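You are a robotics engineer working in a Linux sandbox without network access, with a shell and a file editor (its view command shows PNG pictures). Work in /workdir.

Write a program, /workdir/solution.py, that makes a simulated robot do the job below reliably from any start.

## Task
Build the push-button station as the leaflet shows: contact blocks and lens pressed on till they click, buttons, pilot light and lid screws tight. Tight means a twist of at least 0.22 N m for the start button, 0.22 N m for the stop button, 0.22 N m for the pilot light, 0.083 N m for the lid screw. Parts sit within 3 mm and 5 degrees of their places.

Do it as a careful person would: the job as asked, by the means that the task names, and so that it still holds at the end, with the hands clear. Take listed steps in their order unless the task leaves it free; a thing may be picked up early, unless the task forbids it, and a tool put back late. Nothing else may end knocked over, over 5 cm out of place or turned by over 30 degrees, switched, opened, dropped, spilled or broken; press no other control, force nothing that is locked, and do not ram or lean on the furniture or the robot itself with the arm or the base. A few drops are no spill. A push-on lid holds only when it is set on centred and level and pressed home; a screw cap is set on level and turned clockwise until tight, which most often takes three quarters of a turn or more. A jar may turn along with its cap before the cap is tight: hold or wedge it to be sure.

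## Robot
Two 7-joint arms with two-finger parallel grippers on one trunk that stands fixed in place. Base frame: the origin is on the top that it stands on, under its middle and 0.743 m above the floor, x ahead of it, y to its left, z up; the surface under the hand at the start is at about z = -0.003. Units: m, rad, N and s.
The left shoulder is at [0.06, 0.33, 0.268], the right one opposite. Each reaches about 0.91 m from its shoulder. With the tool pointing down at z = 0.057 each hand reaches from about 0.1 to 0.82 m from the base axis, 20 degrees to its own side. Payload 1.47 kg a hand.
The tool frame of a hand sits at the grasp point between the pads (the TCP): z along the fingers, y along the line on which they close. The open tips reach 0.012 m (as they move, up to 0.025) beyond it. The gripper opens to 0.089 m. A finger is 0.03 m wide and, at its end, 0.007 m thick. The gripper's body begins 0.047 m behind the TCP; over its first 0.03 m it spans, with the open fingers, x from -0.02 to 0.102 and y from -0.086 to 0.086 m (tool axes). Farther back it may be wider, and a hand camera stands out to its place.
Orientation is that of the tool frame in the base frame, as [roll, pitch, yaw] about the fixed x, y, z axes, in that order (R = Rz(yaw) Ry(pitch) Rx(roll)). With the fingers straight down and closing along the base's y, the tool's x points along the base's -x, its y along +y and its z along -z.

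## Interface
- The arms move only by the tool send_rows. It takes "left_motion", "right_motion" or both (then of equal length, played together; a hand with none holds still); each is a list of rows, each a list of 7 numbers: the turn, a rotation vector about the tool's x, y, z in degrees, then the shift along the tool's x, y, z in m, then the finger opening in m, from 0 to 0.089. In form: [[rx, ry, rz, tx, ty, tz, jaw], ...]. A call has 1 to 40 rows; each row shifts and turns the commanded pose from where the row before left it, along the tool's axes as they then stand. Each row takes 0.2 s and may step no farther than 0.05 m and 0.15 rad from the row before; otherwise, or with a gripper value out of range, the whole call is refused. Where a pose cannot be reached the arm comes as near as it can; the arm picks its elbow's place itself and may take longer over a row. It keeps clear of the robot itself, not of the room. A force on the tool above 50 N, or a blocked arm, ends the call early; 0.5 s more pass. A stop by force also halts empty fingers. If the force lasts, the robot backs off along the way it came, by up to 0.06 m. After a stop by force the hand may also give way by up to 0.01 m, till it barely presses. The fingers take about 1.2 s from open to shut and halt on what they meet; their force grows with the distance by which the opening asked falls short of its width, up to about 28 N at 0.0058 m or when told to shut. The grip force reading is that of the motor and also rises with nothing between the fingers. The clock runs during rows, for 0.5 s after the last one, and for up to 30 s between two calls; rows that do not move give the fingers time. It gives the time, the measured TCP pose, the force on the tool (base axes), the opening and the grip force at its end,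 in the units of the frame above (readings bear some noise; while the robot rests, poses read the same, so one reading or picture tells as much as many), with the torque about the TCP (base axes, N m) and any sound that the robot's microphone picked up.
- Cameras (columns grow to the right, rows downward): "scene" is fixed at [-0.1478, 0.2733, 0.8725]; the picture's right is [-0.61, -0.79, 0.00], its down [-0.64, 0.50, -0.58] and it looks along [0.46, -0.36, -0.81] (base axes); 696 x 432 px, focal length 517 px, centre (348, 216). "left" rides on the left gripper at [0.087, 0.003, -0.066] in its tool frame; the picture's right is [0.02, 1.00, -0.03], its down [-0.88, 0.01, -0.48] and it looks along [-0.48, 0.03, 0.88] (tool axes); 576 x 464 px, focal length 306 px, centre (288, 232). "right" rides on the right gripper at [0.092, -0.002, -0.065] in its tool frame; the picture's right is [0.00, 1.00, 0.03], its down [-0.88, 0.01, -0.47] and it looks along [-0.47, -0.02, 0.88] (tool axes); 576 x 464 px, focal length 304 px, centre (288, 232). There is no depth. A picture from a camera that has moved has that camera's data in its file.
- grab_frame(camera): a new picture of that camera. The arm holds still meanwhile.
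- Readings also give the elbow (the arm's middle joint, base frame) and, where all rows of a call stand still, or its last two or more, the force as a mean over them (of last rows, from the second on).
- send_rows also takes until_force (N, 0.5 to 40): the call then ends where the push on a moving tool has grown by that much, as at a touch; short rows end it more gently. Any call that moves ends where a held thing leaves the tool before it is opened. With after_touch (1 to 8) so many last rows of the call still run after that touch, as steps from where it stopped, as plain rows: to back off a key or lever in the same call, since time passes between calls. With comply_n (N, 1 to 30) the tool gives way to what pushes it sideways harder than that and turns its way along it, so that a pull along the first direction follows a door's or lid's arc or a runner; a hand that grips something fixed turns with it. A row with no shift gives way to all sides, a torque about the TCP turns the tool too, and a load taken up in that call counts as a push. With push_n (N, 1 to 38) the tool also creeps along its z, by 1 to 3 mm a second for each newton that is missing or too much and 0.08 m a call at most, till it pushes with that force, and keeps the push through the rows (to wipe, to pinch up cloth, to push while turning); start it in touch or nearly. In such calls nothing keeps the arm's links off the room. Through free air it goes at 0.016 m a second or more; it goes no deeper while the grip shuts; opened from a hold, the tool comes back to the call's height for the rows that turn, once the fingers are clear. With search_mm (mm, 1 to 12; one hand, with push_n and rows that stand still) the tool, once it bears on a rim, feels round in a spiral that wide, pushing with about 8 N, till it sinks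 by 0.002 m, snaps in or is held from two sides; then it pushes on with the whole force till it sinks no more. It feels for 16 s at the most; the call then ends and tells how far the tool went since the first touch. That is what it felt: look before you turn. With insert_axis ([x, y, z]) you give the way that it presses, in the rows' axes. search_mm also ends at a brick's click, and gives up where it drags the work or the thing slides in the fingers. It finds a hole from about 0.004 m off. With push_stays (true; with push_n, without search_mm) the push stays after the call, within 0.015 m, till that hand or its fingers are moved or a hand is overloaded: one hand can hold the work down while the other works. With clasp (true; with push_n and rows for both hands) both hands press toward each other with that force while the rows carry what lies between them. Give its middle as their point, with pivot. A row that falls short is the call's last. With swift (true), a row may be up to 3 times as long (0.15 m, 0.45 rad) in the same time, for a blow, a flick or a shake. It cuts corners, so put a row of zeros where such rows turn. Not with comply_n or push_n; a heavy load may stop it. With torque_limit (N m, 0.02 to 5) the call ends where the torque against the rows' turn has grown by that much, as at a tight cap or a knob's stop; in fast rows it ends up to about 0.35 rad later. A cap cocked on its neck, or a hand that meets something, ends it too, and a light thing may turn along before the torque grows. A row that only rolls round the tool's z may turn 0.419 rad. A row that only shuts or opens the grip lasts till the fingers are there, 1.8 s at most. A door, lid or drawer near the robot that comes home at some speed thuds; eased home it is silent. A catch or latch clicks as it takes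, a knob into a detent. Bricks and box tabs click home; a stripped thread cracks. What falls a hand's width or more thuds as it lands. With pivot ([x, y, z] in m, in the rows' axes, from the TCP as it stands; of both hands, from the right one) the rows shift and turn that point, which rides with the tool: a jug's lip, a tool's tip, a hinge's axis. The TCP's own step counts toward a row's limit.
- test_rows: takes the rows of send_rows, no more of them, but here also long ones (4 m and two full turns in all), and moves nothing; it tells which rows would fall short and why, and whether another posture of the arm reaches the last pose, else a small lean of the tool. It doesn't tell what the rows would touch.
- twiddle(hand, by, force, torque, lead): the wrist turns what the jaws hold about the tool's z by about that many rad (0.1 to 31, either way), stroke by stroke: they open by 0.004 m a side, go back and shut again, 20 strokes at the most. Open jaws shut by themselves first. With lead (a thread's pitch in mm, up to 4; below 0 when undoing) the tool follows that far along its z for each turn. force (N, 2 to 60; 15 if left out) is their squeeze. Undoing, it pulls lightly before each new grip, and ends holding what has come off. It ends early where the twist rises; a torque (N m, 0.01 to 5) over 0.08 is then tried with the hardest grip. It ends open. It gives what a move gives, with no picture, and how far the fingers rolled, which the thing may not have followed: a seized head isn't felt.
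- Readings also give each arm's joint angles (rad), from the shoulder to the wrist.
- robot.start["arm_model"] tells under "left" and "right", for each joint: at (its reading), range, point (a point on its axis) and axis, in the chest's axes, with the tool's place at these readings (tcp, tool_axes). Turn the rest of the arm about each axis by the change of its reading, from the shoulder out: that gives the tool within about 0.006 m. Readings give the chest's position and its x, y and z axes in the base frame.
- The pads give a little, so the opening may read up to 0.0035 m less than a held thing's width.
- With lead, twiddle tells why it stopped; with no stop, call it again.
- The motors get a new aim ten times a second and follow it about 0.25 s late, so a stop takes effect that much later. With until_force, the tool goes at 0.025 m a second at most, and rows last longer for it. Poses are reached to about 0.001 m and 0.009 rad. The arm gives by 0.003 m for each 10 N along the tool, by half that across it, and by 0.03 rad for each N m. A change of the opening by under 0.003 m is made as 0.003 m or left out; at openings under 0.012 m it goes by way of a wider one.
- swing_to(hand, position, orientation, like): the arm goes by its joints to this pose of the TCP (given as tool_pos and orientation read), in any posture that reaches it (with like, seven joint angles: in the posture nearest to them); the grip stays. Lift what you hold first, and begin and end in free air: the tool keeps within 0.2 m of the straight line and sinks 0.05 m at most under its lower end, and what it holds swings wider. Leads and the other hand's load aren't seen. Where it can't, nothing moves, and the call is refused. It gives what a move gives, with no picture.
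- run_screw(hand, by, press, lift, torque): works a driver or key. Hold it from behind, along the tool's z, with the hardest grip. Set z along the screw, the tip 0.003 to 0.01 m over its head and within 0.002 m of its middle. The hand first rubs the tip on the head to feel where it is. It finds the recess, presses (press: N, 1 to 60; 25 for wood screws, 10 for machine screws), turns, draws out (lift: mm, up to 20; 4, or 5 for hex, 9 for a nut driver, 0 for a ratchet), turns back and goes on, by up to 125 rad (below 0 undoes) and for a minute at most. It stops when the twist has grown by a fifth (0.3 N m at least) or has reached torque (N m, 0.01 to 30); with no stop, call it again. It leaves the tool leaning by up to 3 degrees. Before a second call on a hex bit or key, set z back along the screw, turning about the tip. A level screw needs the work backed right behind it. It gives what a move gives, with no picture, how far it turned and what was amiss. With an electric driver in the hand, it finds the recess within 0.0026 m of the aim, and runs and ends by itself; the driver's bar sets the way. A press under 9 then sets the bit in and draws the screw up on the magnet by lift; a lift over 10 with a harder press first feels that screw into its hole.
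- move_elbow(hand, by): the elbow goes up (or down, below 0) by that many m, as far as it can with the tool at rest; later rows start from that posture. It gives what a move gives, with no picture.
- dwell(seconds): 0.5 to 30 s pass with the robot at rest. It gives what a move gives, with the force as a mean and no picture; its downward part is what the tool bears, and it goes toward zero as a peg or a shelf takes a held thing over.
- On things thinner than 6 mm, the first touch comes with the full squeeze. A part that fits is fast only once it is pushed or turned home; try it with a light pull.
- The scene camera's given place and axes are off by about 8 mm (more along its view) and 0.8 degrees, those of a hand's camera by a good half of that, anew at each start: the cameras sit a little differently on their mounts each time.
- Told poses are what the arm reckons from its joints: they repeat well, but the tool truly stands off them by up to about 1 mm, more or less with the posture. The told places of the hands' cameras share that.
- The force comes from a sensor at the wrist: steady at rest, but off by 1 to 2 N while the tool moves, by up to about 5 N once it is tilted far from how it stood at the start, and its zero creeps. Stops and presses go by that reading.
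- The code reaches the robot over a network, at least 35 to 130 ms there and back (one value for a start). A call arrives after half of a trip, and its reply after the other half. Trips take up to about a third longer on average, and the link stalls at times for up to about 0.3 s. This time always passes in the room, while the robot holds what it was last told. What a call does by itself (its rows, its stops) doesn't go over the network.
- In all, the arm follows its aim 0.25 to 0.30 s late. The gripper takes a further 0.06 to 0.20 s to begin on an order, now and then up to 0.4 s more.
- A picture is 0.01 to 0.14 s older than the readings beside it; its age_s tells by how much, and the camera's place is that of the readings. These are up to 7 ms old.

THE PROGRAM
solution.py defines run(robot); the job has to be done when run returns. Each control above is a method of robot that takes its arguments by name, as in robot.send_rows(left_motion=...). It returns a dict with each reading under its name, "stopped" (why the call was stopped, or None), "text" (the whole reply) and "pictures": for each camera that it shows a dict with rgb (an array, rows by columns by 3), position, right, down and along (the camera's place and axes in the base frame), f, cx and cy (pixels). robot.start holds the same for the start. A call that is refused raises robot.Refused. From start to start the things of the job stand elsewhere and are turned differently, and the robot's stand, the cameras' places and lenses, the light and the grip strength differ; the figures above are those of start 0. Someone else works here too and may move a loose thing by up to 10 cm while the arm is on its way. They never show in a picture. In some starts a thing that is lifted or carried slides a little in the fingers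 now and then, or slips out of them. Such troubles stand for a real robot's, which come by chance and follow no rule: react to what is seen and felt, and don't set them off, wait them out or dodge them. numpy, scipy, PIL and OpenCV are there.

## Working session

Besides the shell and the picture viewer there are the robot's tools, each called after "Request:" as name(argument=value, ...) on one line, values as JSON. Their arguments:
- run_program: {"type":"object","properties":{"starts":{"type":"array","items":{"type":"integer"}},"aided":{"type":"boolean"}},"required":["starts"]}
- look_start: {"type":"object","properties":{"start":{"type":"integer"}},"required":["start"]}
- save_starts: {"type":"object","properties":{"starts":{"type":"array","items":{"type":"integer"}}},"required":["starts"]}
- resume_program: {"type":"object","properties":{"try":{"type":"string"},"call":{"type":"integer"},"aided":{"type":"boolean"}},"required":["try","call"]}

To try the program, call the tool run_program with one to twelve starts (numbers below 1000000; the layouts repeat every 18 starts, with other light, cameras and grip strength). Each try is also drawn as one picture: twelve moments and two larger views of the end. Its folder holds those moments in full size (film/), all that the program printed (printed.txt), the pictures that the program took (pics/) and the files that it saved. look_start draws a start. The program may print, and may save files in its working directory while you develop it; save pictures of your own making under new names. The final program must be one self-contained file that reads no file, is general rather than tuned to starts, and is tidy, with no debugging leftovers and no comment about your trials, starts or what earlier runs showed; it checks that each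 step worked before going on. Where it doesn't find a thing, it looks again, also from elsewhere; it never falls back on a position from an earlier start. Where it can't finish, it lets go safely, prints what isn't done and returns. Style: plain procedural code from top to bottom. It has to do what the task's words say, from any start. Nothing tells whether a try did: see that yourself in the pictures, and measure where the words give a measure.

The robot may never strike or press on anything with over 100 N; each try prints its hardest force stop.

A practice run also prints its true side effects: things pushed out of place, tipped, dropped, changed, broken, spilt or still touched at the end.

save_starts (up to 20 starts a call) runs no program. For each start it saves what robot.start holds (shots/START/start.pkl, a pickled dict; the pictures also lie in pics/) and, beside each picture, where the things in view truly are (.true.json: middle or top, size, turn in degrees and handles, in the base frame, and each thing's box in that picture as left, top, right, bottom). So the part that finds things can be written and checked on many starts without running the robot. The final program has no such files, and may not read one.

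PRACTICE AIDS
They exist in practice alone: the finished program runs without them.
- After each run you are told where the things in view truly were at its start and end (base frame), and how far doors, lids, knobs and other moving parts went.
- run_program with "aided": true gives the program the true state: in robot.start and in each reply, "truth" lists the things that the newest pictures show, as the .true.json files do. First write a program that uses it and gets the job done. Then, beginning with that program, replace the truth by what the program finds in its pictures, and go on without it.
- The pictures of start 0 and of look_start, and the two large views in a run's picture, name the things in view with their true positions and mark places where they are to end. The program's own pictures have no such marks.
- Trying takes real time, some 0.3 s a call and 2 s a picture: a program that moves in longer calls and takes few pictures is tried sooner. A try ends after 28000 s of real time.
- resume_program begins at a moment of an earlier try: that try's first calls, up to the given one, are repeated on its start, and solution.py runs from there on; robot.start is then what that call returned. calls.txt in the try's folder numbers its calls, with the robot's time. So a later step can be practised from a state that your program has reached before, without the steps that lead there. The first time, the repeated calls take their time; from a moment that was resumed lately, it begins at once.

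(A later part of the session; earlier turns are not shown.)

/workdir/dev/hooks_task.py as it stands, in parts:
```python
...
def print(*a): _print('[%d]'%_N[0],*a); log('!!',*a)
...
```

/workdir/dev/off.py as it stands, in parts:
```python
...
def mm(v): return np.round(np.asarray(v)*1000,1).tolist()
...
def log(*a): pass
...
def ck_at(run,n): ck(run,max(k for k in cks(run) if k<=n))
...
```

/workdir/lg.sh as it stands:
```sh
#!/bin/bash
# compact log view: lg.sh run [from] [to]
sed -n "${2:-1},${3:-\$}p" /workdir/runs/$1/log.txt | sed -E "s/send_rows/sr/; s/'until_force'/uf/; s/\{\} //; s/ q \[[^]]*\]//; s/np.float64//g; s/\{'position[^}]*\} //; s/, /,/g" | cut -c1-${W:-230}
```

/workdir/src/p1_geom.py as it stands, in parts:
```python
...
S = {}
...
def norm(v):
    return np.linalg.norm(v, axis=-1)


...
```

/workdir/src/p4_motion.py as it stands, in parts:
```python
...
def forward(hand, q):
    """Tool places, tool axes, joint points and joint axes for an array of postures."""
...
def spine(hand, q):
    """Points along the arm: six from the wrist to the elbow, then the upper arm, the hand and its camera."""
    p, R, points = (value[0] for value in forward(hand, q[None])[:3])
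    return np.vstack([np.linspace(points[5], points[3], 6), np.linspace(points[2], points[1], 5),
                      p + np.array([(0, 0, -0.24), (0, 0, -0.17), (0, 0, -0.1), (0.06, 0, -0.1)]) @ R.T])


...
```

Request:
run_program(starts=[0,1,8,13,14,4], aided=true)

```text
start 0: the program ran to its end; ended at 657 s after 354 calls; force stops 0; side effects: none; picture: runs/040_start0/film.png
truly, at the start (base frame, m): button box base middle [0.339, -0.104, 0.024], turned -98.0 degrees; cable grommet middle [0.334, 0.081, 0.006], turned -97.0 degrees; blanking grommet middle [0.457, -0.252, 0.006], turned -76.0 degrees; button box lid middle [0.373, 0.236, 0.015], turned -158.0 degrees; green legend plate middle [0.515, -0.371, -0.001], turned 177.0 degrees; red legend plate middle [0.384, -0.471, -0.001], turned -113.0 degrees; white legend plate middle [0.262, -0.249, -0.001], turned -119.0 degrees; green contact block middle [0.375, -0.3, 0.003], turned 163.0 degrees; green contact block middle [0.223, 0.121, 0.003], turned 79.0 degrees; red contact block middle [0.477, 0.1, 0.003], turned 89.0 degrees; red contact block middle [0.445, -0.141, 0.003], turned 160.0 degrees; white contact block middle [0.186, 0.012, 0.003], turned 127.0 degrees; blue contact block middle [0.429, -0.046, 0.003], turned -178.0 degrees; start button middle [0.209, -0.556, 0.013], turned -30.0 degrees; stop button middle [0.431, -0.365, 0.014], turned -80.0 degrees; pilot light middle [0.159, -0.406, 0.013], turned 155.0 degrees
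truly, at the end (base frame, m): button box base middle [0.274, -0.013, 0.024], turned -93.0 degrees; cable grommet middle [0.271, 0.083, 0.012], turned -93.0 degrees; button box lid middle [0.274, -0.013, 0.039], turned -93.0 degrees; green legend plate middle [0.273, 0.037, 0.056], turned 87.0 degrees; red legend plate middle [0.271, -0.013, 0.057], turned -96.0 degrees; white legend plate middle [0.268, -0.063, 0.056], turned -92.0 degrees; green contact block middle [0.375, -0.3, 0.003], turned 163.0 degrees; green contact block middle [0.223, 0.121, 0.003], turned 79.0 degrees; red contact block middle [0.477, 0.1, 0.003], turned 89.0 degrees; red contact block middle [0.445, -0.141, 0.003], turned 160.0 degrees; white contact block middle [0.186, 0.012, 0.003], turned 127.0 degrees; blue contact block middle [0.429, -0.046, 0.003], turned -178.0 degrees; start button middle [0.28, 0.037, 0.062], turned -152.0 degrees; stop button middle [0.278, -0.013, 0.07], turned 146.0 degrees; pilot light middle [0.159, -0.406, 0.013], turned 155.0 degrees; amber lens middle [0.181, 0.155, 0.004], turned 25.0 degrees
[156] Setback: the green plate slipped out of the fingers
[302] Setback: the left arm did not get through
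[303] Setback: the left arm did not get through
[352] Setback: the left arm did not get through
CRASH

start 1: the program ran to its end; ended at 306 s after 135 calls; force stops 0; side effects: st grommet white is still touched; picture: runs/040_start1/film.png
truly, at the start (base frame, m): button box base middle [0.315, 0.086, 0.025], turned -82.0 degrees; cable grommet middle [0.171, -0.004, 0.005], turned -8.0 degrees; blanking grommet middle [0.109, 0.25, 0.005], turned 166.0 degrees; button box lid middle [0.165, 0.499, 0.015], turned 175.0 degrees; green legend plate middle [0.115, 0.042, -0.002], turned 178.0 degrees; red legend plate middle [0.199, 0.2, -0.002], turned -40.0 degrees; white legend plate middle [0.126, -0.091, -0.002], turned -2.0 degrees; green contact block middle [0.106, 0.173, 0.002], turned 90.0 degrees; green contact block middle [0.479, 0.354, 0.002], turned -168.0 degrees; red contact block middle [0.274, 0.344, 0.002], turned 141.0 degrees; red contact block middle [0.449, 0.128, 0.002], turned 69.0 degrees; white contact block middle [0.226, 0.398, 0.002], turned -26.0 degrees; blue contact block middle [0.39, 0.352, 0.002], turned 162.0 degrees; start button middle [0.204, 0.115, 0.012], turned -74.0 degrees; stop button middle [0.42, -0.005, 0.014], turned 174.0 degrees; pilot light middle [0.36, 0.274, 0.013], turned -61.0 degrees
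truly, at the end (base frame, m): button box base middle [0.315, 0.089, 0.025], turned -82.0 degrees; cable grommet middle [0.29, 0.192, 0.011], turned -82.0 degrees; blanking grommet middle [0.109, 0.25, 0.056], turned 165.0 degrees; button box lid middle [0.165, 0.499, 0.015], turned 175.0 degrees; green legend plate middle [0.115, 0.042, -0.002], turned 178.0 degrees; red legend plate middle [0.199, 0.2, -0.002], turned -40.0 degrees; white legend plate middle [0.126, -0.091, -0.002], turned -2.0 degrees; green contact block middle [0.106, 0.173, 0.002], turned 90.0 degrees; red contact block middle [0.274, 0.344, 0.002], turned 141.0 degrees; red contact block middle [0.449, 0.128, 0.002], turned 69.0 degrees; white contact block middle [0.226, 0.398, 0.002], turned -26.0 degrees; start button middle [0.204, 0.115, 0.012], turned -74.0 degrees; amber lens middle [0.303, 0.239, 0.003], turned -72.0 degrees
[102] Setback: the right arm did not get through
[110] Setback: the right arm did not get through
[119] Setback: the right arm did not get through
[135] Setback: the right arm did not get through
CRASH

start 8: the program ran to its end; ended at 660 s after 341 calls; force stops 0; side effects: none; picture: runs/040_start8/film.png
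truly, at the start (base frame, m): button box base middle [0.314, -0.189, 0.026], turned -76.0 degrees; cable grommet middle [0.402, 0.221, 0.006], turned 126.0 degrees; blanking grommet middle [0.47, -0.052, 0.006], turned 109.0 degrees; button box lid middle [0.41, 0.079, 0.016], turned -84.0 degrees; green legend plate middle [0.477, -0.295, -0.001], turned 107.0 degrees; red legend plate middle [0.407, -0.244, -0.001], turned -69.0 degrees; white legend plate middle [0.373, -0.409, -0.001], turned 128.0 degrees; red contact block middle [0.075, -0.165, 0.003], turned 149.0 degrees; red contact block middle [0.469, -0.131, 0.003], turned 23.0 degrees; white contact block middle [0.101, 0.077, 0.003], turned -47.0 degrees; blue contact block middle [0.396, -0.182, 0.003], turned -103.0 degrees; start button middle [0.366, -0.485, 0.014], turned 20.0 degrees; stop button middle [0.539, -0.455, 0.015], turned -44.0 degrees; pilot light middle [0.217, -0.341, 0.014], turned 176.0 degrees; amber lens middle [0.167, -0.247, 0.004], turned 51.0 degrees; lid screw middle [0.143, -0.577, 0.0], turned -82.0 degrees
truly, at the end (base frame, m): button box base middle [0.224, 0.119, 0.026], turned -101.0 degrees; blanking grommet middle [0.193, 0.017, 0.013], turned 79.0 degrees; button box lid middle [0.223, 0.118, 0.042], turned -102.0 degrees; green legend plate middle [0.231, 0.174, 0.062], turned -102.0 degrees; red legend plate middle [0.22, 0.119, 0.062], turned -102.0 degrees; green contact block middle [0.296, -0.004, 0.003], turned -142.0 degrees; green contact block middle [0.24, -0.027, 0.003], turned -66.0 degrees; red contact block middle [0.075, -0.165, 0.003], turned 149.0 degrees; red contact block middle [0.469, -0.131, 0.003], turned 23.0 degrees; white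 contact block middle [0.101, 0.077, 0.003], turned -47.0 degrees; blue contact block middle [0.396, -0.182, 0.003], turned -103.0 degrees; pilot light middle [0.217, -0.341, 0.014], turned 176.0 degrees; amber lens middle [0.167, -0.247, 0.004], turned 51.0 degrees; lid screw middle [0.143, -0.577, 0.0], turned -82.0 degrees; lid screw middle [0.407, -0.315, 0.0], turned 92.0 degrees; red screwdriver middle [0.414, -0.585, 0.114], turned -107.0 degrees
[262] Setback: the left arm did not get through
[263] Setback: the left arm did not get through
[340] Setback: the left arm did not get through
[341] Setback: the left arm did not get through
CRASH

start 13: the program ran to its end; ended at 722 s after 405 calls; force stops 0; side effects: none; picture: runs/040_start13/film.png
truly, at the start (base frame, m): button box base middle [0.184, -0.054, 0.02], turned -114.0 degrees; cable grommet middle [0.234, 0.208, 0.001], turned -115.0 degrees; blanking grommet middle [0.477, 0.338, 0.001], turned 114.0 degrees; button box lid middle [0.411, 0.308, 0.011], turned -96.0 degrees; green legend plate middle [0.357, -0.039, -0.006], turned 134.0 degrees; red legend plate middle [0.413, -0.25, -0.006], turned -72.0 degrees; white legend plate middle [0.463, -0.042, -0.006], turned -180.0 degrees; green contact block middle [0.33, 0.351, -0.002], turned -89.0 degrees; green contact block middle [0.367, 0.04, -0.002], turned 174.0 degrees; red contact block middle [0.287, 0.415, -0.002], turned 18.0 degrees; red contact block middle [0.293, 0.197, -0.002], turned -83.0 degrees; white contact block middle [0.245, 0.347, -0.002], turned 169.0 degrees; blue contact block middle [0.354, 0.115, -0.002], turned -110.0 degrees; stop button middle [0.39, -0.179, 0.009], turned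 177.0 degrees; pilot light middle [0.561, -0.26, 0.009], turned 51.0 degrees; amber lens middle [0.351, -0.043, -0.001], turned -63.0 degrees
truly, at the end (base frame, m): button box base middle [0.262, 0.021, 0.02], turned -91.0 degrees; cable grommet middle [0.253, 0.123, 0.007], turned 89.0 degrees; blanking grommet middle [0.252, -0.081, 0.007], turned 90.0 degrees; button box lid middle [0.262, 0.021, 0.035], turned -91.0 degrees; green legend plate middle [0.354, -0.036, -0.006], turned 132.0 degrees; red legend plate middle [0.259, 0.021, 0.054], turned -91.0 degrees; white legend plate middle [0.259, -0.033, 0.054], turned -91.0 degrees; green contact block middle [0.33, 0.351, -0.002], turned -89.0 degrees; green contact block middle [0.367, 0.04, -0.002], turned 174.0 degrees; red contact block middle [0.287, 0.415, -0.002], turned 18.0 degrees; red contact block middle [0.293, 0.197, -0.002], turned -83.0 degrees; blue contact block middle [0.354, 0.115, -0.002], turned -110.0 degrees; start button middle [0.205, -0.234, 0.008], turned 70.0 degrees; stop button middle [0.39, -0.179, 0.009], turned 177.0 degrees; pilot light middle [0.561, -0.26, 0.009], turned 51.0 degrees; amber lens middle [0.348, -0.04, -0.001], turned -60.0 degrees
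[183] Setback: the fingers missed the lens
[188] Setback: the green plate is not where it was
[315] Setback: the green plate was not found
[405] Setback: the green plate was not found
CRASH

start 14: the program ran to its end; ended at 417 s after 214 calls; force stops 0; side effects: st plate white is still touched; picture: runs/040_start14/film.png
truly, at the start (base frame, m): button box base middle [0.281, -0.101, 0.022], turned -81.0 degrees; cable grommet middle [0.14, -0.084, 0.004], turned -35.0 degrees; blanking grommet middle [0.206, 0.114, 0.004], turned 154.0 degrees; button box lid middle [0.364, 0.156, 0.013], turned 89.0 degrees; green legend plate middle [0.497, -0.408, -0.004], turned 85.0 degrees; red legend plate middle [0.36, -0.103, -0.004], turned -14.0 degrees; white legend plate middle [0.085, -0.152, -0.004], turned -94.0 degrees; green contact block middle [0.346, -0.03, 0.0], turned -112.0 degrees; red contact block middle [0.439, -0.004, 0.0], turned -140.0 degrees; red contact block middle [0.03, 0.227, 0.0], turned 49.0 degrees; white contact block middle [0.292, 0.115, 0.0], turned -61.0 degrees; blue contact block middle [0.455, -0.292, 0.0], turned -30.0 degrees; start button middle [0.18, -0.401, 0.01], turned -85.0 degrees; stop button middle [0.415, -0.239, 0.012], turned -106.0 degrees; pilot light middle [0.365, -0.412, 0.011], turned 146.0 degrees; amber lens middle [0.213, 0.02, 0.002], turned 125.0 degrees
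truly, at the end (base frame, m): button box base middle [0.274, -0.104, 0.022], turned -82.0 degrees; cable grommet middle [0.251, -0.006, 0.01], turned -82.0 degrees; blanking grommet middle [0.279, -0.205, 0.01], turned -82.0 degrees; button box lid middle [0.273, -0.105, 0.037], turned -82.0 degrees; green legend plate middle [0.263, -0.054, 0.056], turned -82.0 degrees; red legend plate middle [0.27, -0.106, 0.056], turned -82.0 degrees; white legend plate middle [0.265, -0.161, 0.058], turned -80.0 degrees; green contact block middle [0.346, -0.03, 0.0], turned -112.0 degrees; green contact block middle [0.209, 0.234, 0.0], turned 64.0 degrees; red contact block middle [0.439, -0.004, 0.0], turned -140.0 degrees; red contact block middle [0.03, 0.227, 0.0], turned 49.0 degrees; white contact block middle [0.292, 0.115, 0.0], turned -61.0 degrees; blue contact block middle [0.455, -0.292, 0.0], turned -30.0 degrees; start button middle [0.18, -0.401, 0.01], turned -85.0 degrees; stop button middle [0.415, -0.239, 0.012], turned -106.0 degrees; pilot light middle [0.365, -0.412, 0.011], turned 146.0 degrees
[173] Setback: the left arm did not get through
[174] Setback: the left arm did not get through
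[175] Setback: the left arm did not get through
[214] Setback: the white plate slipped out of the fingers
CRASH

start 4: the program ran to its end; ended at 612 s after 331 calls; force stops 0; side effects: none; picture: runs/040_start4/film.png
truly, at the start (base frame, m): button box base middle [0.285, -0.188, 0.018], turned 9.0 degrees; cable grommet middle [0.33, -0.039, 0.001], turned -135.0 degrees; blanking grommet middle [0.249, 0.02, 0.001], turned 161.0 degrees; button box lid middle [0.403, 0.132, 0.01], turned -105.0 degrees; green legend plate middle [0.478, -0.28, -0.005], turned 94.0 degrees; red legend plate middle [0.198, -0.296, -0.005], turned 9.0 degrees; white legend plate middle [0.259, -0.443, -0.005], turned 163.0 degrees; green contact block middle [0.433, -0.194, -0.002], turned 121.0 degrees; green contact block middle [0.167, 0.034, -0.002], turned 119.0 degrees; red contact block middle [0.086, 0.073, -0.002], turned -59.0 degrees; red contact block middle [0.451, -0.042, -0.002], turned 115.0 degrees; white contact block middle [0.348, 0.26, -0.002], turned -42.0 degrees; blue contact block middle [0.131, 0.199, -0.002], turned 54.0 degrees; start button middle [0.601, -0.391, 0.007], turned 74.0 degrees; stop button middle [0.378, -0.502, 0.009], turned -59.0 degrees; pilot light middle [0.293, -0.084, 0.008], turned -72.0 degrees
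truly, at the end (base frame, m): button box base middle [0.24, -0.02, 0.018], turned -100.0 degrees; cable grommet middle [0.248, 0.072, 0.007], turned -100.0 degrees; blanking grommet middle [0.216, -0.11, 0.007], turned 80.0 degrees; button box lid middle [0.241, -0.02, 0.032], turned -100.0 degrees; green legend plate middle [0.247, 0.028, 0.049], turned -100.0 degrees; red legend plate middle [0.198, -0.296, -0.005], turned 9.0 degrees; white legend plate middle [0.229, -0.067, 0.049], turned -100.0 degrees; green contact block middle [0.433, -0.194, -0.002], turned 121.0 degrees; green contact block middle [0.167, 0.034, -0.002], turned 119.0 degrees; red contact block middle [0.086, 0.073, -0.002], turned -59.0 degrees; red contact block middle [0.451, -0.042, -0.002], turned 115.0 degrees; white contact block middle [0.348, 0.26, -0.002], turned -42.0 degrees; blue contact block middle [0.131, 0.199, -0.002], turned 54.0 degrees; start button middle [0.601, -0.391, 0.007], turned 74.0 degrees; stop button middle [0.378, -0.502, 0.009], turned -59.0 degrees; pilot light middle [0.293, -0.084, 0.008], turned -72.0 degrees
[139] Setback: the base is not where it was
[290] Setback: the left arm did not get through
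[294] Setback: the left arm did not get through
[323] Setback: the left arm did not get through
CRASH
```

```bash
cd /workdir; cat sb.sh; ./sb.sh 040_start1 8 | cut -c1-260 | head -70
```

```text
#!/bin/bash
# sb.sh RUN [before] : context of each setback
for n in $(grep -n '^!!' /workdir/runs/$1/log.txt | cut -d: -f1 | sed -n "${3:-1,\$}p"); do echo "--- $1 line $n"; W=${W:-210} /workdir/lg.sh $1 $((n-${2:-8})) $n | sed -E 's/ T \[[^]]*\]//; s/ [0-9.]+\/[0-9]+ / /'; done
--- 040_start1 line 147
96 sr r 1 [122.7,236.0,89.6] F [0.2,-0.5,0.1] w 0.0389 g 0.1
97 snap right 307
   # refit white grommet [-1.4,0.3,0.0] -0.5 0.48
98 sr r 1 [121.7,235.7,69.1] F [0.3,-0.3,0.3] w 0.0389 g 0.1
99 sr r 5 {uf: 7.0} [121.6,235.9,27.9] F [0.3,-0.3,0.0] w 0.0389 g 0.0
100 sr r 4 {uf: 4.0} [121.6,236.2,25.6] F [0.2,-0.4,0.1] w 0.0389 g 0.0
101 sr r 1 [121.6,236.2,25.6] F [0.4,-0.5,0.3] w 0.0289 g 28.1
102 sr r 3 [121.2,235.7,75.5] F [0.2,-0.5,-0.1] w 0.0289 g 27.9
!! Setback: the right arm did not get through
--- 040_start1 line 162
106 sr r 4 {uf: 7.0} [121.7,235.5,28.1] F [0.2,-0.5,0.2] w 0.0289 g 28.1
107 sr r 7 {uf: 4.0} [121.9,235.6,25.3] F [0.2,-0.4,0.5] w 0.0289 g 27.9 stopped in row 6 (right hand): TOUCH
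108 sr r 1 [121.9,235.6,25.2] F [0.1,-0.4,0.2] w 0.0383 g 0.0
109 sr r 3 [121.7,235.4,86.0] F [0.3,-0.6,0.2] w 0.0383 g 0.0
110 snap right 323
   # refit white grommet [-1.2,0.8,0.0] -0.5 0.49
   # plancpu 4.8
   # take white grommet 9.37 right [105.9,251.7,4.6] grip [0.0,8.1,30.2] w 14.9 lean 24 24 to [404.0,66.0,-4.8]
!! Setback: the right arm did not get through
--- 040_start1 line 177
113 sr r 1 [120.2,237.2,89.8] F [0.2,-0.4,0.1] w 0.0383 g 0.1
114 snap right 360
   # refit white grommet [0.2,-0.3,0.0] -1.2 0.5
115 sr r 1 [120.4,235.7,69.9] F [0.3,-0.5,0.1] w 0.0383 g 0.1
116 sr r 5 {uf: 7.0} [120.5,235.9,28.4] F [0.2,-0.5,0.2] w 0.0383 g 0.2
117 sr r 4 {uf: 4.0} [120.0,236.3,24.6] F [0.2,-0.5,0.1] w 0.0383 g 0.1
118 sr r 1 [120.0,236.3,24.7] F [0.4,-0.6,0.4] w 0.0289 g 27.9
119 sr r 3 [120.0,236.3,74.7] F [0.3,-0.4,-0.1] w 0.0289 g 27.3
!! Setback: the right arm did not get through
--- 040_start1 line 201
129 sr r 1 [120.3,236.0,90.2] F [0.3,-0.3,-0.1] w 0.0383 g 0.2
130 snap right 405
   # refit white grommet [0.1,-0.4,0.0] 1.2 0.51
131 sr r 1 [120.1,235.4,69.6] F [0.5,-0.4,0.0] w 0.0383 g 0.0
132 sr r 5 {uf: 7.0} [121.3,236.4,29.3] F [0.6,-0.4,0.0] w 0.0383 g 0.2
133 sr r 5 {uf: 4.0} [121.2,235.6,25.0] F [0.3,-0.6,0.2] w 0.0383 g 0.1
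134 sr r 1 [121.1,235.8,25.2] F [0.2,-0.4,0.6] w 0.0289 g 27.6
135 sr r 3 [120.9,235.5,75.5] F [0.4,-0.5,-0.2] w 0.0289 g 27.8
!! Setback: the right arm did not get through
```

```bash
cd /workdir && cat dev/off.py dev/hooks_log.py
```

```text
import pickle,glob,os,sys,time
for f in ('p1_geom','p2_parts','p3_vision','p4_motion','p5_survey','p6_handle','p7_task'):
    exec(compile(open('/workdir/src/%s.py'%f).read(),f,'exec'))
class Rb: pass
def load_run(d,start=None):
    r=Rb(); r.start=pickle.load(open(start or d+'/start.pkl','rb')); begin(r)
    vs=[]
    for f in sorted(glob.glob(d+'/v*.pkl')):
        v=make_view(*pickle.load(open(f,'rb'))); v['name']=f[-8:-4]
        t=f[:-9]+'t'+f[-8:]
        if os.path.exists(t): v['truth']=pickle.load(open(t,'rb'))
        vs.append(v)
    return vs
RUNS={0:'/workdir/runs/007_start0',**{k:'/workdir/runs/009_start%d'%k for k in (1,2,3,4,5,6,7,11,12,13,14,17)}}
def sheet(ims,name,W=1400):
    rows=[[]]
    for im in ims:
        im=im[:,:W]
        if im.ndim==2: im=np.dstack([im]*3)
        if sum(i.shape[1] for i in rows[-1])+im.shape[1]>W: rows.append([])
        rows[-1].append(im)
    out=[]
    for r in rows:
        H=max(i.shape[0] for i in r); r=np.hstack([cv2.copyMakeBorder(i,0,H-i.shape[0],0,0,0) for i in r]); out.append(cv2.copyMakeBorder(r,0,0,0,W-r.shape[1],0))
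    cv2.imwrite('/workdir/v/'+name+'.png',np.vstack(out)[:,:,::-1])
def load_ck(path):
    d=pickle.load(open(path,'rb')); d.pop('N'); S.update(d); S['shapes']=kit_shapes()
    for p in S['parts']: p['shape']=S['shapes'][p['kind']]
def mm(v): return np.round(np.asarray(v)*1000,1).tolist()
def getv(d,n): return make_view(*pickle.load(open('%s/v%04d.pkl'%(d,n),'rb')))
def overlay(v,bodies,zoom=1,centre=None,half=None,others=(),gamma=0.7):
    im=(255*(v['rgb']/255.)**gamma).astype(np.uint8)
    x0=y0=0
    if centre is not None:
        c=project(v,np.array(centre)); x0,y0=int(np.clip(c[0]-half,0,576-2*half)),int(np.clip(c[1]-half,0,464-2*half)); im=im[y0:y0+2*half,x0:x0+2*half]
    im=cv2.resize(im,None,fx=zoom,fy=zoom,interpolation=cv2.INTER_CUBIC)
    for b in bodies:
        _,px,_=edge_samples(b,v,[o for o in others if o is not b])
        for u in (px-[x0,y0]+0.5)*zoom-0.5:
            u=np.round(u).astype(int)
            if 0<=u[0]<im.shape[1] and 0<=u[1]<im.shape[0]: im[u[1],u[0]]=(0,255,255)
    return im
def rdir(k): return '/workdir/runs/%s_start%d'%('034' if 1<=k<=9 else '035',k)
NAMES={'button box base':'base','button box lid':'lid','cable grommet':'black grommet','blanking grommet':'white grommet','pilot light':'pilot button','amber lens':'lens','lid screw':'screw','red screwdriver':'driver'}
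def truths(k):
    out={}
    for f in sorted(glob.glob(rdir(k)+'/t*.pkl')):
        for t in pickle.load(open(f,'rb')):
            t['kind']=NAMES.get(t['name'],t['name'].replace('contact ','').replace('legend ','')); out[(t['name'],round(t['centre'][0],2),round(t['centre'][1],2))]=t
    return list(out.values())
def load(k,ck='survey'):
    d=rdir(k); load_ck(d+'/ck_%s.pkl'%ck); N=pickle.load(open(d+'/ck_survey.pkl','rb'))['N']
    ns=sorted(int(f[-8:-4]) for f in glob.glob(d+'/v*.pkl')); vs=[]
    for n in ns: v=getv(d,n); v['n']=n; vs.append(v)
    return [v for v in vs if v['n']<=N],[v for v in vs if v['n']>N]

def load_new(k):
    """old survey checkpoint -> new structure"""
    S.clear(); r=Rb(); r.Refused=KeyError; r.start=pickle.load(open(rdir(k)+'/start.pkl','rb')); begin(r); P=S['parts']; sh=S['shapes']
    vs,cl=load(k); old=S['parts']; S['parts']=P; S['shapes']=sh
    for p in P:
        for o in old:
            if o['kind']==p['kind'] and not o.get('used') and o['t'] is not None: o['used']=1; p.update(t=o['t'],R=o['R'],mark=o['mark']); break
    return vs,cl
_s=open('/workdir/dev/hooks_log.py').read(); _N=[0]
exec(_s[_s.index('class _P'):_s.index('def mm(')])
def log(*a): pass
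def ck(run,n): restore(None,'/workdir/runs/%s/ck_%s.gz'%(run,n))
def gv(run,n): return getv('/workdir/runs/'+run,n)
def plan_pic(vs=None,z=1):
    """top view: orthophoto, fixture heights, parts"""
    im=np.zeros(MAP_SIZE[::-1]+(3,),np.float32); w=np.full(MAP_SIZE[::-1],1e-9)
    for v in vs or []:
        k=(on_map(v,beside_fingers(v),S['table'])>0)*(norm((cell_points()-v['c'])[...,:2])+0.03)**-8
        im+=np.dstack([on_map(v,v['rgb'][...,c],S['table']) for c in range(3)])*k[...,None]; w+=k
    im=np.uint8(255*(im/w[...,None]/255)**.7); F=S['fixtures']; F=F[np.argsort(F[:,2])]
    im[cell_of(F)]=cv2.applyColorMap(np.uint8(np.clip((F[:,2]-S['table'])/0.1,0,1)*255)[:,None],cv2.COLORMAP_JET)[:,0,::-1]
    f=footprints(placed()); im[f>cv2.erode(f,disc(1))]=255
    return cv2.resize(np.ascontiguousarray(im[110:690,60:440].transpose(1,0,2)[::-1,::-1]),None,fx=z,fy=z)
def snaps(run): return sorted(int(f[-8:-4]) for f in glob.glob('/workdir/runs/%s/v*.pkl'%run))
def cks(run): return sorted(int(f.split('ck_')[1][:-3]) for f in glob.glob('/workdir/runs/%s/ck_*.gz'%run))
def ck_at(run,n): ck(run,max(k for k in cks(run) if k<=n))
def track(run,name,a=0,b=99999):
    last=None
    for n in snaps(run):
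        f='/workdir/runs/%s/t%04d.pkl'%(run,n)
        if a<=n<=b and os.path.exists(f):
            c=[(mm(t['centre']),t['yaw'],t['tilt']) for t in pickle.load(open(f,'rb')) if name in t['name']]
            if c and c!=last: print(n,name,*c); last=c
def part_of(kind,i=0): return [p for p in S['parts'] if p['kind']==kind][i]
def true_body(run,n,kind,near=None):
    T=pickle.load(open('/workdir/runs/%s/t%04d.pkl'%(run,n),'rb'))
    T=[t for t in T if NAMES.get(t['name'],t['name'].replace('contact ','').replace('legend ',''))==kind]
    t=min(T,key=lambda t:0 if near is None else norm(t['centre']-near))
    b={'kind':kind,'shape':S['shapes'][kind],'R':turn(EZ,t['yaw']),'t':np.zeros(3)}; b['t']=t['centre']-middle(b); return b
def layout(k):
    restore(None,'/workdir/dev/st/ck_%d.gz'%k); S['resting']={side: spine(side, postures(side, [park_pose(side)])[0][0]) for side in HANDS}
    T=truths(k)
    for p in S['parts']:
        if (k,p['kind']) in ((1,'white grommet'),(8,'black grommet'),(0,'pilot button')):
            t=[t for t in T if t['kind']==p['kind']][0]; p.update(resting(p['kind'],turn(EZ,t['yaw']),np.array(t['centre'])))
    map_fixtures()

import pickle, time
_LOG=globals().get('_LOG') or open('log.txt','w')
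def log(*a): _LOG.write(' '.join(map(str,a))+'\n'); _LOG.flush()
_T0=time.time(); _command=command; _N=[0]
def command(control, **kw):
    t=time.time(); _N[0]+=1
    try: r=_command(control, **kw)
    except S['robot'].Refused as e:
        _N[0]-=1; log('-',control,'REFUSED',str(e)[:40],mm(kw.get('position',0)),np.round(kw.get('like',0),2).tolist()); raise
    except RuntimeError as e:
        r=S['last']; log(_N[0],control,'LOST',r['stopped'],r.get('heard'),[(mm(r[h+'_tool_pos']),r[h+'_width']) for h in HANDS]); raise
    h=kw.get('hand') or ('left' if 'left_motion' in kw else 'right')
    opt={k:(np.round(v,3).tolist() if not isinstance(v,str) else v) for k,v in kw.items() if 'motion' not in k and k not in('hand','like','orientation')}
    extra=[l for l in r['text'].split('\n') if not l.startswith(('clock','left_','right_','chest','left joints allow','right joints allow'))]
    extra=[l.replace('the force on the tool changed by as much as was asked','TOUCH').replace("; the commanded pose now lies on the row's line, as far along as the tool got",'') for l in extra]
    log(_N[0],'%.1f/%.0f'%(r['clock'],time.time()-_T0),control,h[0],len(kw.get(h+'_motion',[])),opt,np.round(np.array(r[h+'_tool_pos'])*1000,1).tolist(),'F',r[h+'_force'],'T',r[h+'_wrist_torque'],'w',r[h+'_width'],'g',r[h+'_grasp_force'],'q',np.round(r[h+'_joint angles'],2).tolist(),*extra)
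    return r
_snap=snap
def snap(hand):
    _N[0]+=1
    r = S["robot"].grab_frame(camera=hand); picture=r["pictures"][hand]
    if 'truth' in r: pickle.dump(r['truth'],open('t%04d.pkl'%_N[0],'wb')); _TR[:]=r['truth']
    args=(picture, hand, tool(hand), float(reading(hand, "width")))
    pickle.dump(args,open('v%04d.pkl'%_N[0],'wb')); log(_N[0],'snap',hand,'%.0f'%(time.time()-_T0))
    return make_view(*args)

import sys as _sys
class _P(pickle.Pickler):
    def persistent_id(self,o):
        if isinstance(o,dict):
            for k,v in S['shapes'].items():
                if v is o: return k
class _U(pickle.Unpickler):
    def persistent_load(self,k): return S['shapes'][k]
def checkpoint(name):
    import gzip
    d={k:v for k,v in S.items() if k not in ('robot','shapes','last')}
    d['N']=_N[0]; d['last']={k:v for k,v in S['last'].items() if k!='pictures'}
    with gzip.open('ck_%s.gz'%name,'wb',1) as f: _P(f).dump(d)
    log('CHECKPOINT',_N[0])
def restore(robot,path):
    import gzip
    S['shapes']=S.get('shapes') or kit_shapes(); d=_U(gzip.open(path,'rb')).load(); _N[0]=d.pop('N'); S.pop('stand',None); S.update(d); S['robot']=robot; S['aim']={}
    if robot: S['last']={**S['last'],**robot.start}
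def mm(v): return np.round(np.asarray(v)*1000,1).tolist()
def show_parts():
    log('scale',S['scale'],'table',S['table'],'wall',heading(S['wall'][0]),S['wall'][1],{h:mm(S['mount'][h]) for h in HANDS})
    for p in S['parts']: log(' ',p['kind'],None if p['t'] is None else (mm(middle(p)),round(heading(p['R'][:,1])-90),round(angle_between(p['R'][:,2],EZ)),round(p.get('mark',0),2)))
def note(*a): log('   #',*a)
_TR=[]
def truth(name): return [(t['centre'],t['yaw'],t['tilt']) for t in _TR if name in t['name']]
```

```bash
cd /workdir && cat dev/t24.py; sed -n 1,60p src/p1_geom.py; for r in 0 8 14 4; do ./sb.sh 040_start$r 3 | cut -c1-230; done
```

```text
exec(open('/workdir/dev/off.py').read())
exec(open('/workdir/dev/diag.py').read())
def work_with(h): S['working']=h
def pick(hand,part,grip,lift=0): pass
_take=take
def take(part,plan,lift=0):
    N[0]+=1
    if plan[0]>9 or part['kind'] in('base','screw'): o.append('%s:%.1f%s'%(part['kind'],plan[0],(plan[1] or '-')[0]))
    return _take(part,plan)
def set_down(hand,part,goal):
    part.update(t=goal['t'],R=goal['R']); follow_base()
    if part is S['base']: o.append('->(%.0f,%.0f,%.0f)'%(*part['t'][:2]*1000,heading(part['R'][:,0])))
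def close_ups(*a): return []
_cl=clearing
def clearing(p):
    t=time.time(); r=_cl(p); o.append('[clear %s %.1f %s %.0fs]'%(p['kind'],r[0],r[1] and (r[1][0],round(np.degrees(np.arcsin(grip_pose(p,r[2])[1][2,0]))),mm(r[2]['width']),round(float(r[2]['cost']),1)),time.time()-t)); return r
def stop(*a): raise StopIteration
travel=stop
def fix(k):
    T=truths(k)
    for p in S['parts']:
        if (k,p['kind']) in ((1,'white grommet'),(8,'black grommet'),(0,'pilot button')):
            t=[t for t in T if t['kind']==p['kind']][0]; p.update(resting(p['kind'],turn(EZ,t['yaw']),np.array(t['centre'])))
    map_fixtures()
for k in eval(sys.argv[1]):
    restore(None,'/workdir/dev/st/ck_%d.gz'%k); b=S['base']; S['resting']={side: spine(side, postures(side, [park_pose(side)])[0][0]) for side in HANDS}; fix(k); o=['(%.0f,%.0f,%.0f)'%(*b['t'][:2]*1000,heading(b['R'][:,0]))]; t=time.time(); N=[0]
    for parts in S['steps']:
        kind=family(parts[0]['kind'])
        if kind in ('block','grommet','lid'):
            try: place_station()
            except RuntimeError as e: o.append('!'+str(e))
        for part in parts:
            floor,sym=FITS[kind][3:]
            try: need(part['t'] is not None,'none'); fetch(part,[{**seat_pose(part,8*(kind=='screw'),y),'yaw':y} for y in range(0,360,sym)],floor)
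            except RuntimeError as e: o.append('\n   !'+part['kind']+' '+diag(part,[seat_pose(part,8*(kind=='screw'),y) for y in range(0,360,max(sym,90))],floor)+'\n  ')
            part.update(seat_pose(part),seated=True)
        if kind=='button':
            for part in parts:
                try: tighten_button(part)
                except StopIteration: S['avoid'].pop()
                except RuntimeError as e: o.append('!'+part['kind']+str(e))
    print(k,'%.0fs'%(time.time()-t),N[0],*o)
"""Builds the push-button station of the leaflet with two arms and their hand cameras."""
import cv2
import numpy as np
from scipy.spatial.transform import Rotation

MM = 0.001
EX, EY, EZ = np.eye(3)
HANDS = ("left", "right")
COLOURS = ("table", "red", "green", "blue", "white", "black", "yellow", "amber", "wood", "metal", "bright", "any")
HUES = {"red": (-35, 25, 0.4), "amber": (-80, -36, 0.45), "yellow": (-100, -66, 0.5), "green": (-175, -115, 0.35),
        "blue": (90, 150, 0.3), "wood": (-90, -20, 0.25)}
OPEN = 0.089
CELL, MAP_CORNER, MAP_SIZE = 0.002, np.array([-0.15, -0.9]), (640, 900)
LAYERS = np.r_[0:0.06:0.005, 0.06:0.32:0.015]
ON_TABLE = (0.01, 0.01, 0.0003, 0.003, 0.003, 0.3)
LOOSE = (0.01, 0.01, 0.01, 0.2, 0.2, 0.3)

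# The leaflet's steps: each part with its seat in the base's frame, in mm.
STEPS = ([(f"{colour} block", 26 * k - 65, 4, 3.6) for k, colour in enumerate("green green red red white blue".split())],
         [("black grommet", -98.5, -9, 7), ("white grommet", 98.5, -9, 7)],
         [("lid", 0, 0, 24.1)],
         [("green plate", -52, 4, 58), ("red plate", 0, 4, 58), ("white plate", 52, 4, 58)],
         [("start button", -52, 4, 48.7), ("pilot button", 52, 4, 48.7), ("stop button", 0, 4, 48.7)],
         [("screw", -90, 19, 44), ("screw", 90, 19, 44)],
         [("lens", 52, 4, 73.9)])
# Per family, in mm over the seat: where a part first meets the station, where it rests once it is in, and
# the highest rest that still counts as in; then how far up the part the fingertips stay, and its symmetry.
FITS = {"block": (7.4, 3.5, 5.6, 24, 180), "grommet": (17, 0, 2.5, 11, 180), "lid": (31, 0, 2.3, 10, 360),
        "plate": (2.5, 0, 1.5, 0.9, 360), "button": (13.3, 5.3, 8.5, 16, 30), "screw": (14, 10.5, 11.5, 7, 15),
        "lens": (8, 4, 6, 2, 30)}
S = {}


def need(condition, complaint):
    if not condition:
        raise RuntimeError(complaint)


# ---------------------------------------------------------------- geometry

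def unit(v):
    v = np.asarray(v, float)
    return v / (np.linalg.norm(v, axis=-1, keepdims=True) + 1e-12)


def norm(v):
    return np.linalg.norm(v, axis=-1)


def vec(x, y, z):
    return np.array([x, y, z], float)


def spin(vector):
    return Rotation.from_rotvec(vector).as_matrix()


def turn(axis, degrees):
    return spin(unit(axis) * np.radians(degrees))

--- 040_start0 line 235
154 sr r 3 [513.8,-371.4,70.4] F [-0.2,0.4,-0.6] w 0.0467 g 27.3
155 sr r 1 [513.2,-371.6,87.0] F [0.0,0.4,-0.3] w 0.0467 g 27.2
156 swing_to LOST stopped (right hand): the held thing left the tool; the commanded pose is now the measured one None [([137.8,763.6,347.2],0.0884),([270.1,37.4,118.9],0.0156)]
!! Setback: the green plate slipped out of the fingers
--- 040_start0 line 442
- swing_to REFUSED it found no way there; nothing moved [135.9,-305.7,387.2] [1.3,0.43,0.03,1.12,0.35,1.39,2.07]
302 swing_to l 0 [338.0,-221.4,388.8] F [0.4,-0.2,-0.3] w 0.0532 g 0.0
- swing_to REFUSED it found no way there; nothing moved [135.9,-305.7,387.2] [1.3,0.43,0.03,1.12,0.35,1.39,2.07]
!! Setback: the left arm did not get through
--- 040_start0 line 448
303 sr l 1 [338.0,-221.4,388.9] F [0.4,-0.1,-0.1] w 0.0532 g 0.0
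   # plancpu 6.9
   # take pilot button 6.41 left [157.5,-407.3,13.5] grip [4.0,4.0,31.9] w 30.0 lean 24 24 to [330.0,-196.0,-2.8]
!! Setback: the left arm did not get through
--- 040_start0 line 519
== install pilot button cpu 99
   # plancpu 7.9
   # take pilot button 7.03 left [157.5,-407.3,13.5] grip [8.1,4.7,30.2] w 30.0 lean 40 40 to [328.0,-196.0,-2.8]
!! Setback: the left arm did not get through
--- 040_start8 line 385
260 swing_to l 0 [489.1,0.5,395.4] F [-0.5,0.7,0.1] w 0.0205 g 0.0
261 swing_to l 0 [190.7,-225.8,386.6] F [-0.6,0.6,0.2] w 0.0205 g 0.0
262 sr l 9 [190.6,-230.2,376.4] F [-0.5,0.6,0.1] w 0.0205 g 0.0 left hand out of reach,approached as far as the arm can: row 1 (row 1: the arm would meet the other arm; short by 0
!! Setback: the left arm did not get through
--- 040_start8 line 391
263 sr l 1 [190.7,-230.1,376.4] F [-0.3,0.8,0.1] w 0.0205 g 0.0
   # plancpu 1.4
   # take pilot button 1.96 left [216.3,-340.9,15.0] grip [0.0,0.0,41.6] w 33.3 lean 0 0 to 150
!! Setback: the left arm did not get through
--- 040_start8 line 495
338 swing_to l 0 [488.1,-0.3,394.9] F [-0.7,0.6,0.3] w 0.0205 g 0.1
339 swing_to l 0 [189.6,-225.6,387.1] F [-0.6,0.2,0.6] w 0.0205 g 0.0
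340 sr l 9 [190.4,-228.1,381.6] F [-0.5,0.8,0.4] w 0.0205 g 0.1 left hand out of reach,approached as far as the arm can: row 1 (row 1: the arm would meet the other arm; short by 0.
!! Setback: the left arm did not get through
--- 040_start8 line 501
341 sr l 1 [190.1,-228.4,381.5] F [-0.5,0.7,0.3] w 0.0205 g 0.1
   # plancpu 1.5
   # take pilot button 2.0 left [216.3,-340.9,15.0] grip [0.0,0.0,41.6] w 33.3 lean 0 0 to 180
!! Setback: the left arm did not get through
--- 040_start14 line 266
171 swing_to l 0 [521.1,303.8,384.9] F [0.4,0.0,0.1] w 0.0656 g 0.0
172 swing_to l 0 [92.4,-152.9,384.9] F [0.7,0.4,0.3] w 0.0656 g 0.0
173 sr l 9 [92.9,-153.5,338.2] F [0.8,0.1,0.4] w 0.0656 g 0.0 left hand out of reach,approached as far as the arm can: row 2 (row 2: the arm would meet the other arm; short by 0.019 m
!! Setback: the left arm did not get through
--- 040_start14 line 272
174 sr l 1 [92.9,-153.6,337.9] F [0.7,0.1,0.3] w 0.0656 g 0.1
   # plancpu 1.4
   # take white plate 8.77 left [85.6,-153.1,-3.5] grip [0.0,-0.9,27.7] w 36.7 lean 12 12 to [410.4,-124.3,-5.2]
!! Setback: the left arm did not get through
--- 040_start14 line 278
175 sr l 1 [92.9,-153.6,338.0] F [0.7,0.1,0.3] w 0.0656 g 0.1
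   # plancpu 1.7
   # take white plate 10.77 left [85.6,-153.1,-3.5] grip [0.0,-0.9,27.7] w 36.7 lean 12 12 to [410.4,-124.3,-5.2]
!! Setback: the left arm did not get through
--- 040_start14 line 331
213 sr l 8 {uf: 4.0} [286.9,-157.6,80.8] F [0.5,0.1,0.5] w 0.0486 g 27.2 stopped in row 5 (left hand): TOUCH
   # over white plate [0.1,-0.4,3.8] 
214 sr LOST stopped in row 3 (left hand): the held thing left the tool; the commanded pose is now the measured one None [([288.0,-159.1,85.2],0.0),([138.0,-762.6,348.0],0.055)]
!! Setback: the white plate slipped out of the fingers
--- 040_start4 line 196
139 snap left 363
   # inhand white grommet [-0.2,0.0,-0.2] [0.0,0.0,0.0] 0.45
   # UNCONVINCING base 0.2
!! Setback: the base is not where it was
--- 040_start4 line 400
- swing_to REFUSED it found no way there; nothing moved [183.7,-230.2,382.9] [1.35,0.41,-0.0,1.05,-0.0,1.68,1.52]
290 swing_to l 0 [357.4,-143.1,387.6] F [0.2,-0.6,0.3] w 0.0607 g 0.1
- swing_to REFUSED it found no way there; nothing moved [183.7,-230.2,382.9] [1.35,0.41,-0.0,1.05,-0.0,1.68,1.52]
!! Setback: the left arm did not get through
--- 040_start4 line 413
- swing_to REFUSED it found no way there; nothing moved [183.7,-230.2,382.9] [1.35,0.41,-0.0,1.05,-0.0,1.68,1.52]
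294 swing_to l 0 [231.0,-216.5,382.6] F [0.0,-0.6,0.5] w 0.0607 g 0.1
- swing_to REFUSED it found no way there; nothing moved [183.7,-230.2,382.9] [1.35,0.41,-0.0,1.05,-0.0,1.68,1.52]
!! Setback: the left arm did not get through
--- 040_start4 line 461
- swing_to REFUSED it found no way there; nothing moved [183.7,-230.2,382.9] [1.35,0.41,-0.0,1.05,-0.0,1.68,-0.05]
323 swing_to l 0 [359.1,-143.0,387.3] F [0.1,-0.6,0.2] w 0.0607 g 0.1
- swing_to REFUSED it found no way there; nothing moved [183.7,-230.2,382.9] [1.35,0.41,-0.0,1.05,-0.0,1.68,-0.05]
!! Setback: the left arm did not get through
```

```bash
cd /workdir && cat > dev/t40.py <<'E'
exec(open('/workdir/dev/off.py').read())
import re
def qs(run,n):
    out={}
    for l in open('/workdir/runs/%s/log.txt'%run):
        m=re.match(r'(\d+) \S+ (\w+) ([lr]) .* q (\[[^]]*\])',l)
        if m and int(m[1])<=n: out['left' if m[3]=='l' else 'right']=np.array(eval(m[4]))
    return out
for run,n in (('040_start8',261),('040_start8',262),('040_start8',340),('040_start14',172),('040_start14',173),('040_start4',294)):
    ck_at(run,n); q=qs(run,n); a,b=spine('left',q['left']),spine('right',q['right'])
    d=norm(a[:,None]-b); i,j=np.unravel_index(d.argmin(),d.shape)
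    d2=norm(a[:,None]-S['resting']['right'])
    print(run,n,q,round(d.min(),3),i,j,mm(a[i]),mm(b[j]),'model',round(d2.min(),3), 'camera way',forward('left',q['left'][None])[1][0][:,0].round(2))
print(mm(forward('right',q['right'][None])[2][0]))
E
python dev/t40.py; grep -h "other arm" runs/040_start8/log.txt | cut -c1-900
```

```text
040_start8 261 {'left': array([ 1.31,  0.41,  0.04,  1.04, -0.02,  1.69,  0.06]), 'right': array([-1.39, -0.13, -0.  ,  1.84,  0.  ,  1.43,  0.  ])} 0.155 12 6 [193.2, -225.7, 557.5] [53.3, -292.5, 558.6] model 0.155 camera way [ 0.28 -0.96  0.  ]
040_start8 262 {'left': array([ 1.32,  0.41,  0.04,  1.07, -0.02,  1.66,  0.06]), 'right': array([-1.39, -0.13, -0.  ,  1.84,  0.  ,  1.43,  0.  ])} 0.149 12 6 [188.2, -230.4, 547.5] [53.3, -292.5, 558.6] model 0.149 camera way [ 0.27 -0.96  0.  ]
040_start8 340 {'left': array([1.34, 0.41, 0.  , 1.06, 0.  , 1.68, 0.58]), 'right': array([-1.39, -0.13, -0.01,  1.84,  0.  ,  1.43,  0.  ])} 0.153 12 6 [191.2, -227.9, 550.0] [53.3, -292.5, 558.6] model 0.152 camera way [ 0.73 -0.69 -0.01]
040_start14 172 {'left': array([1.25, 0.08, 0.16, 1.5 , 0.19, 1.61, 1.35]), 'right': array([-1.38, -0.13, -0.01,  1.84, -0.  ,  1.44,  0.01])} 0.156 12 6 [127.8, -156.3, 551.9] [53.0, -292.6, 558.6] model 0.155 camera way [ 0.98 -0.06 -0.21]
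040_start14 173 {'left': array([1.25, 0.05, 0.16, 1.66, 0.19, 1.47, 1.32]), 'right': array([-1.38, -0.13, -0.01,  1.84, -0.  ,  1.44,  0.01])} 0.164 12 6 [127.9, -155.4, 509.2] [53.0, -292.6, 558.6] model 0.164 camera way [ 0.98 -0.07 -0.2 ]
040_start4 294 {'left': array([ 1.22,  0.41,  0.08,  1.05, -0.03,  1.68,  1.49]), 'right': array([-1.39, -0.13, -0.  ,  1.84,  0.  ,  1.43,  0.  ])} 0.19 12 6 [228.0, -217.5, 554.4] [53.0, -292.6, 558.4] model 0.19 camera way [ 0.98  0.2  -0.  ]
[[59.9, -329.9, 267.9], [59.9, -329.9, 267.9], [53.0, -292.6, 558.4], [62.4, -343.8, 565.2], [125.1, -688.0, 594.5], [125.1, -688.0, 594.5], [138.9, -762.9, 497.6]]
262 501.3/574 send_rows l 9 {} [190.6, -230.2, 376.4] F [-0.5, 0.6, 0.1] T [-0.11, -0.07, 0.01] w 0.0205 g 0.0 q [1.32, 0.41, 0.04, 1.07, -0.02, 1.66, 0.06] left hand out of reach, approached as far as the arm can: row 1 (row 1: the arm would meet the other arm; short by 0.023 m and 0.0 rad)
340 659.3/751 send_rows l 9 {} [190.4, -228.1, 381.6] F [-0.5, 0.8, 0.4] T [-0.14, -0.08, 0.0] w 0.0205 g 0.1 q [1.34, 0.41, 0.0, 1.06, 0.0, 1.68, 0.58] left hand out of reach, approached as far as the arm can: row 1 (row 1: the arm would meet the other arm; short by 0.028 m and 0.0 rad)
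```

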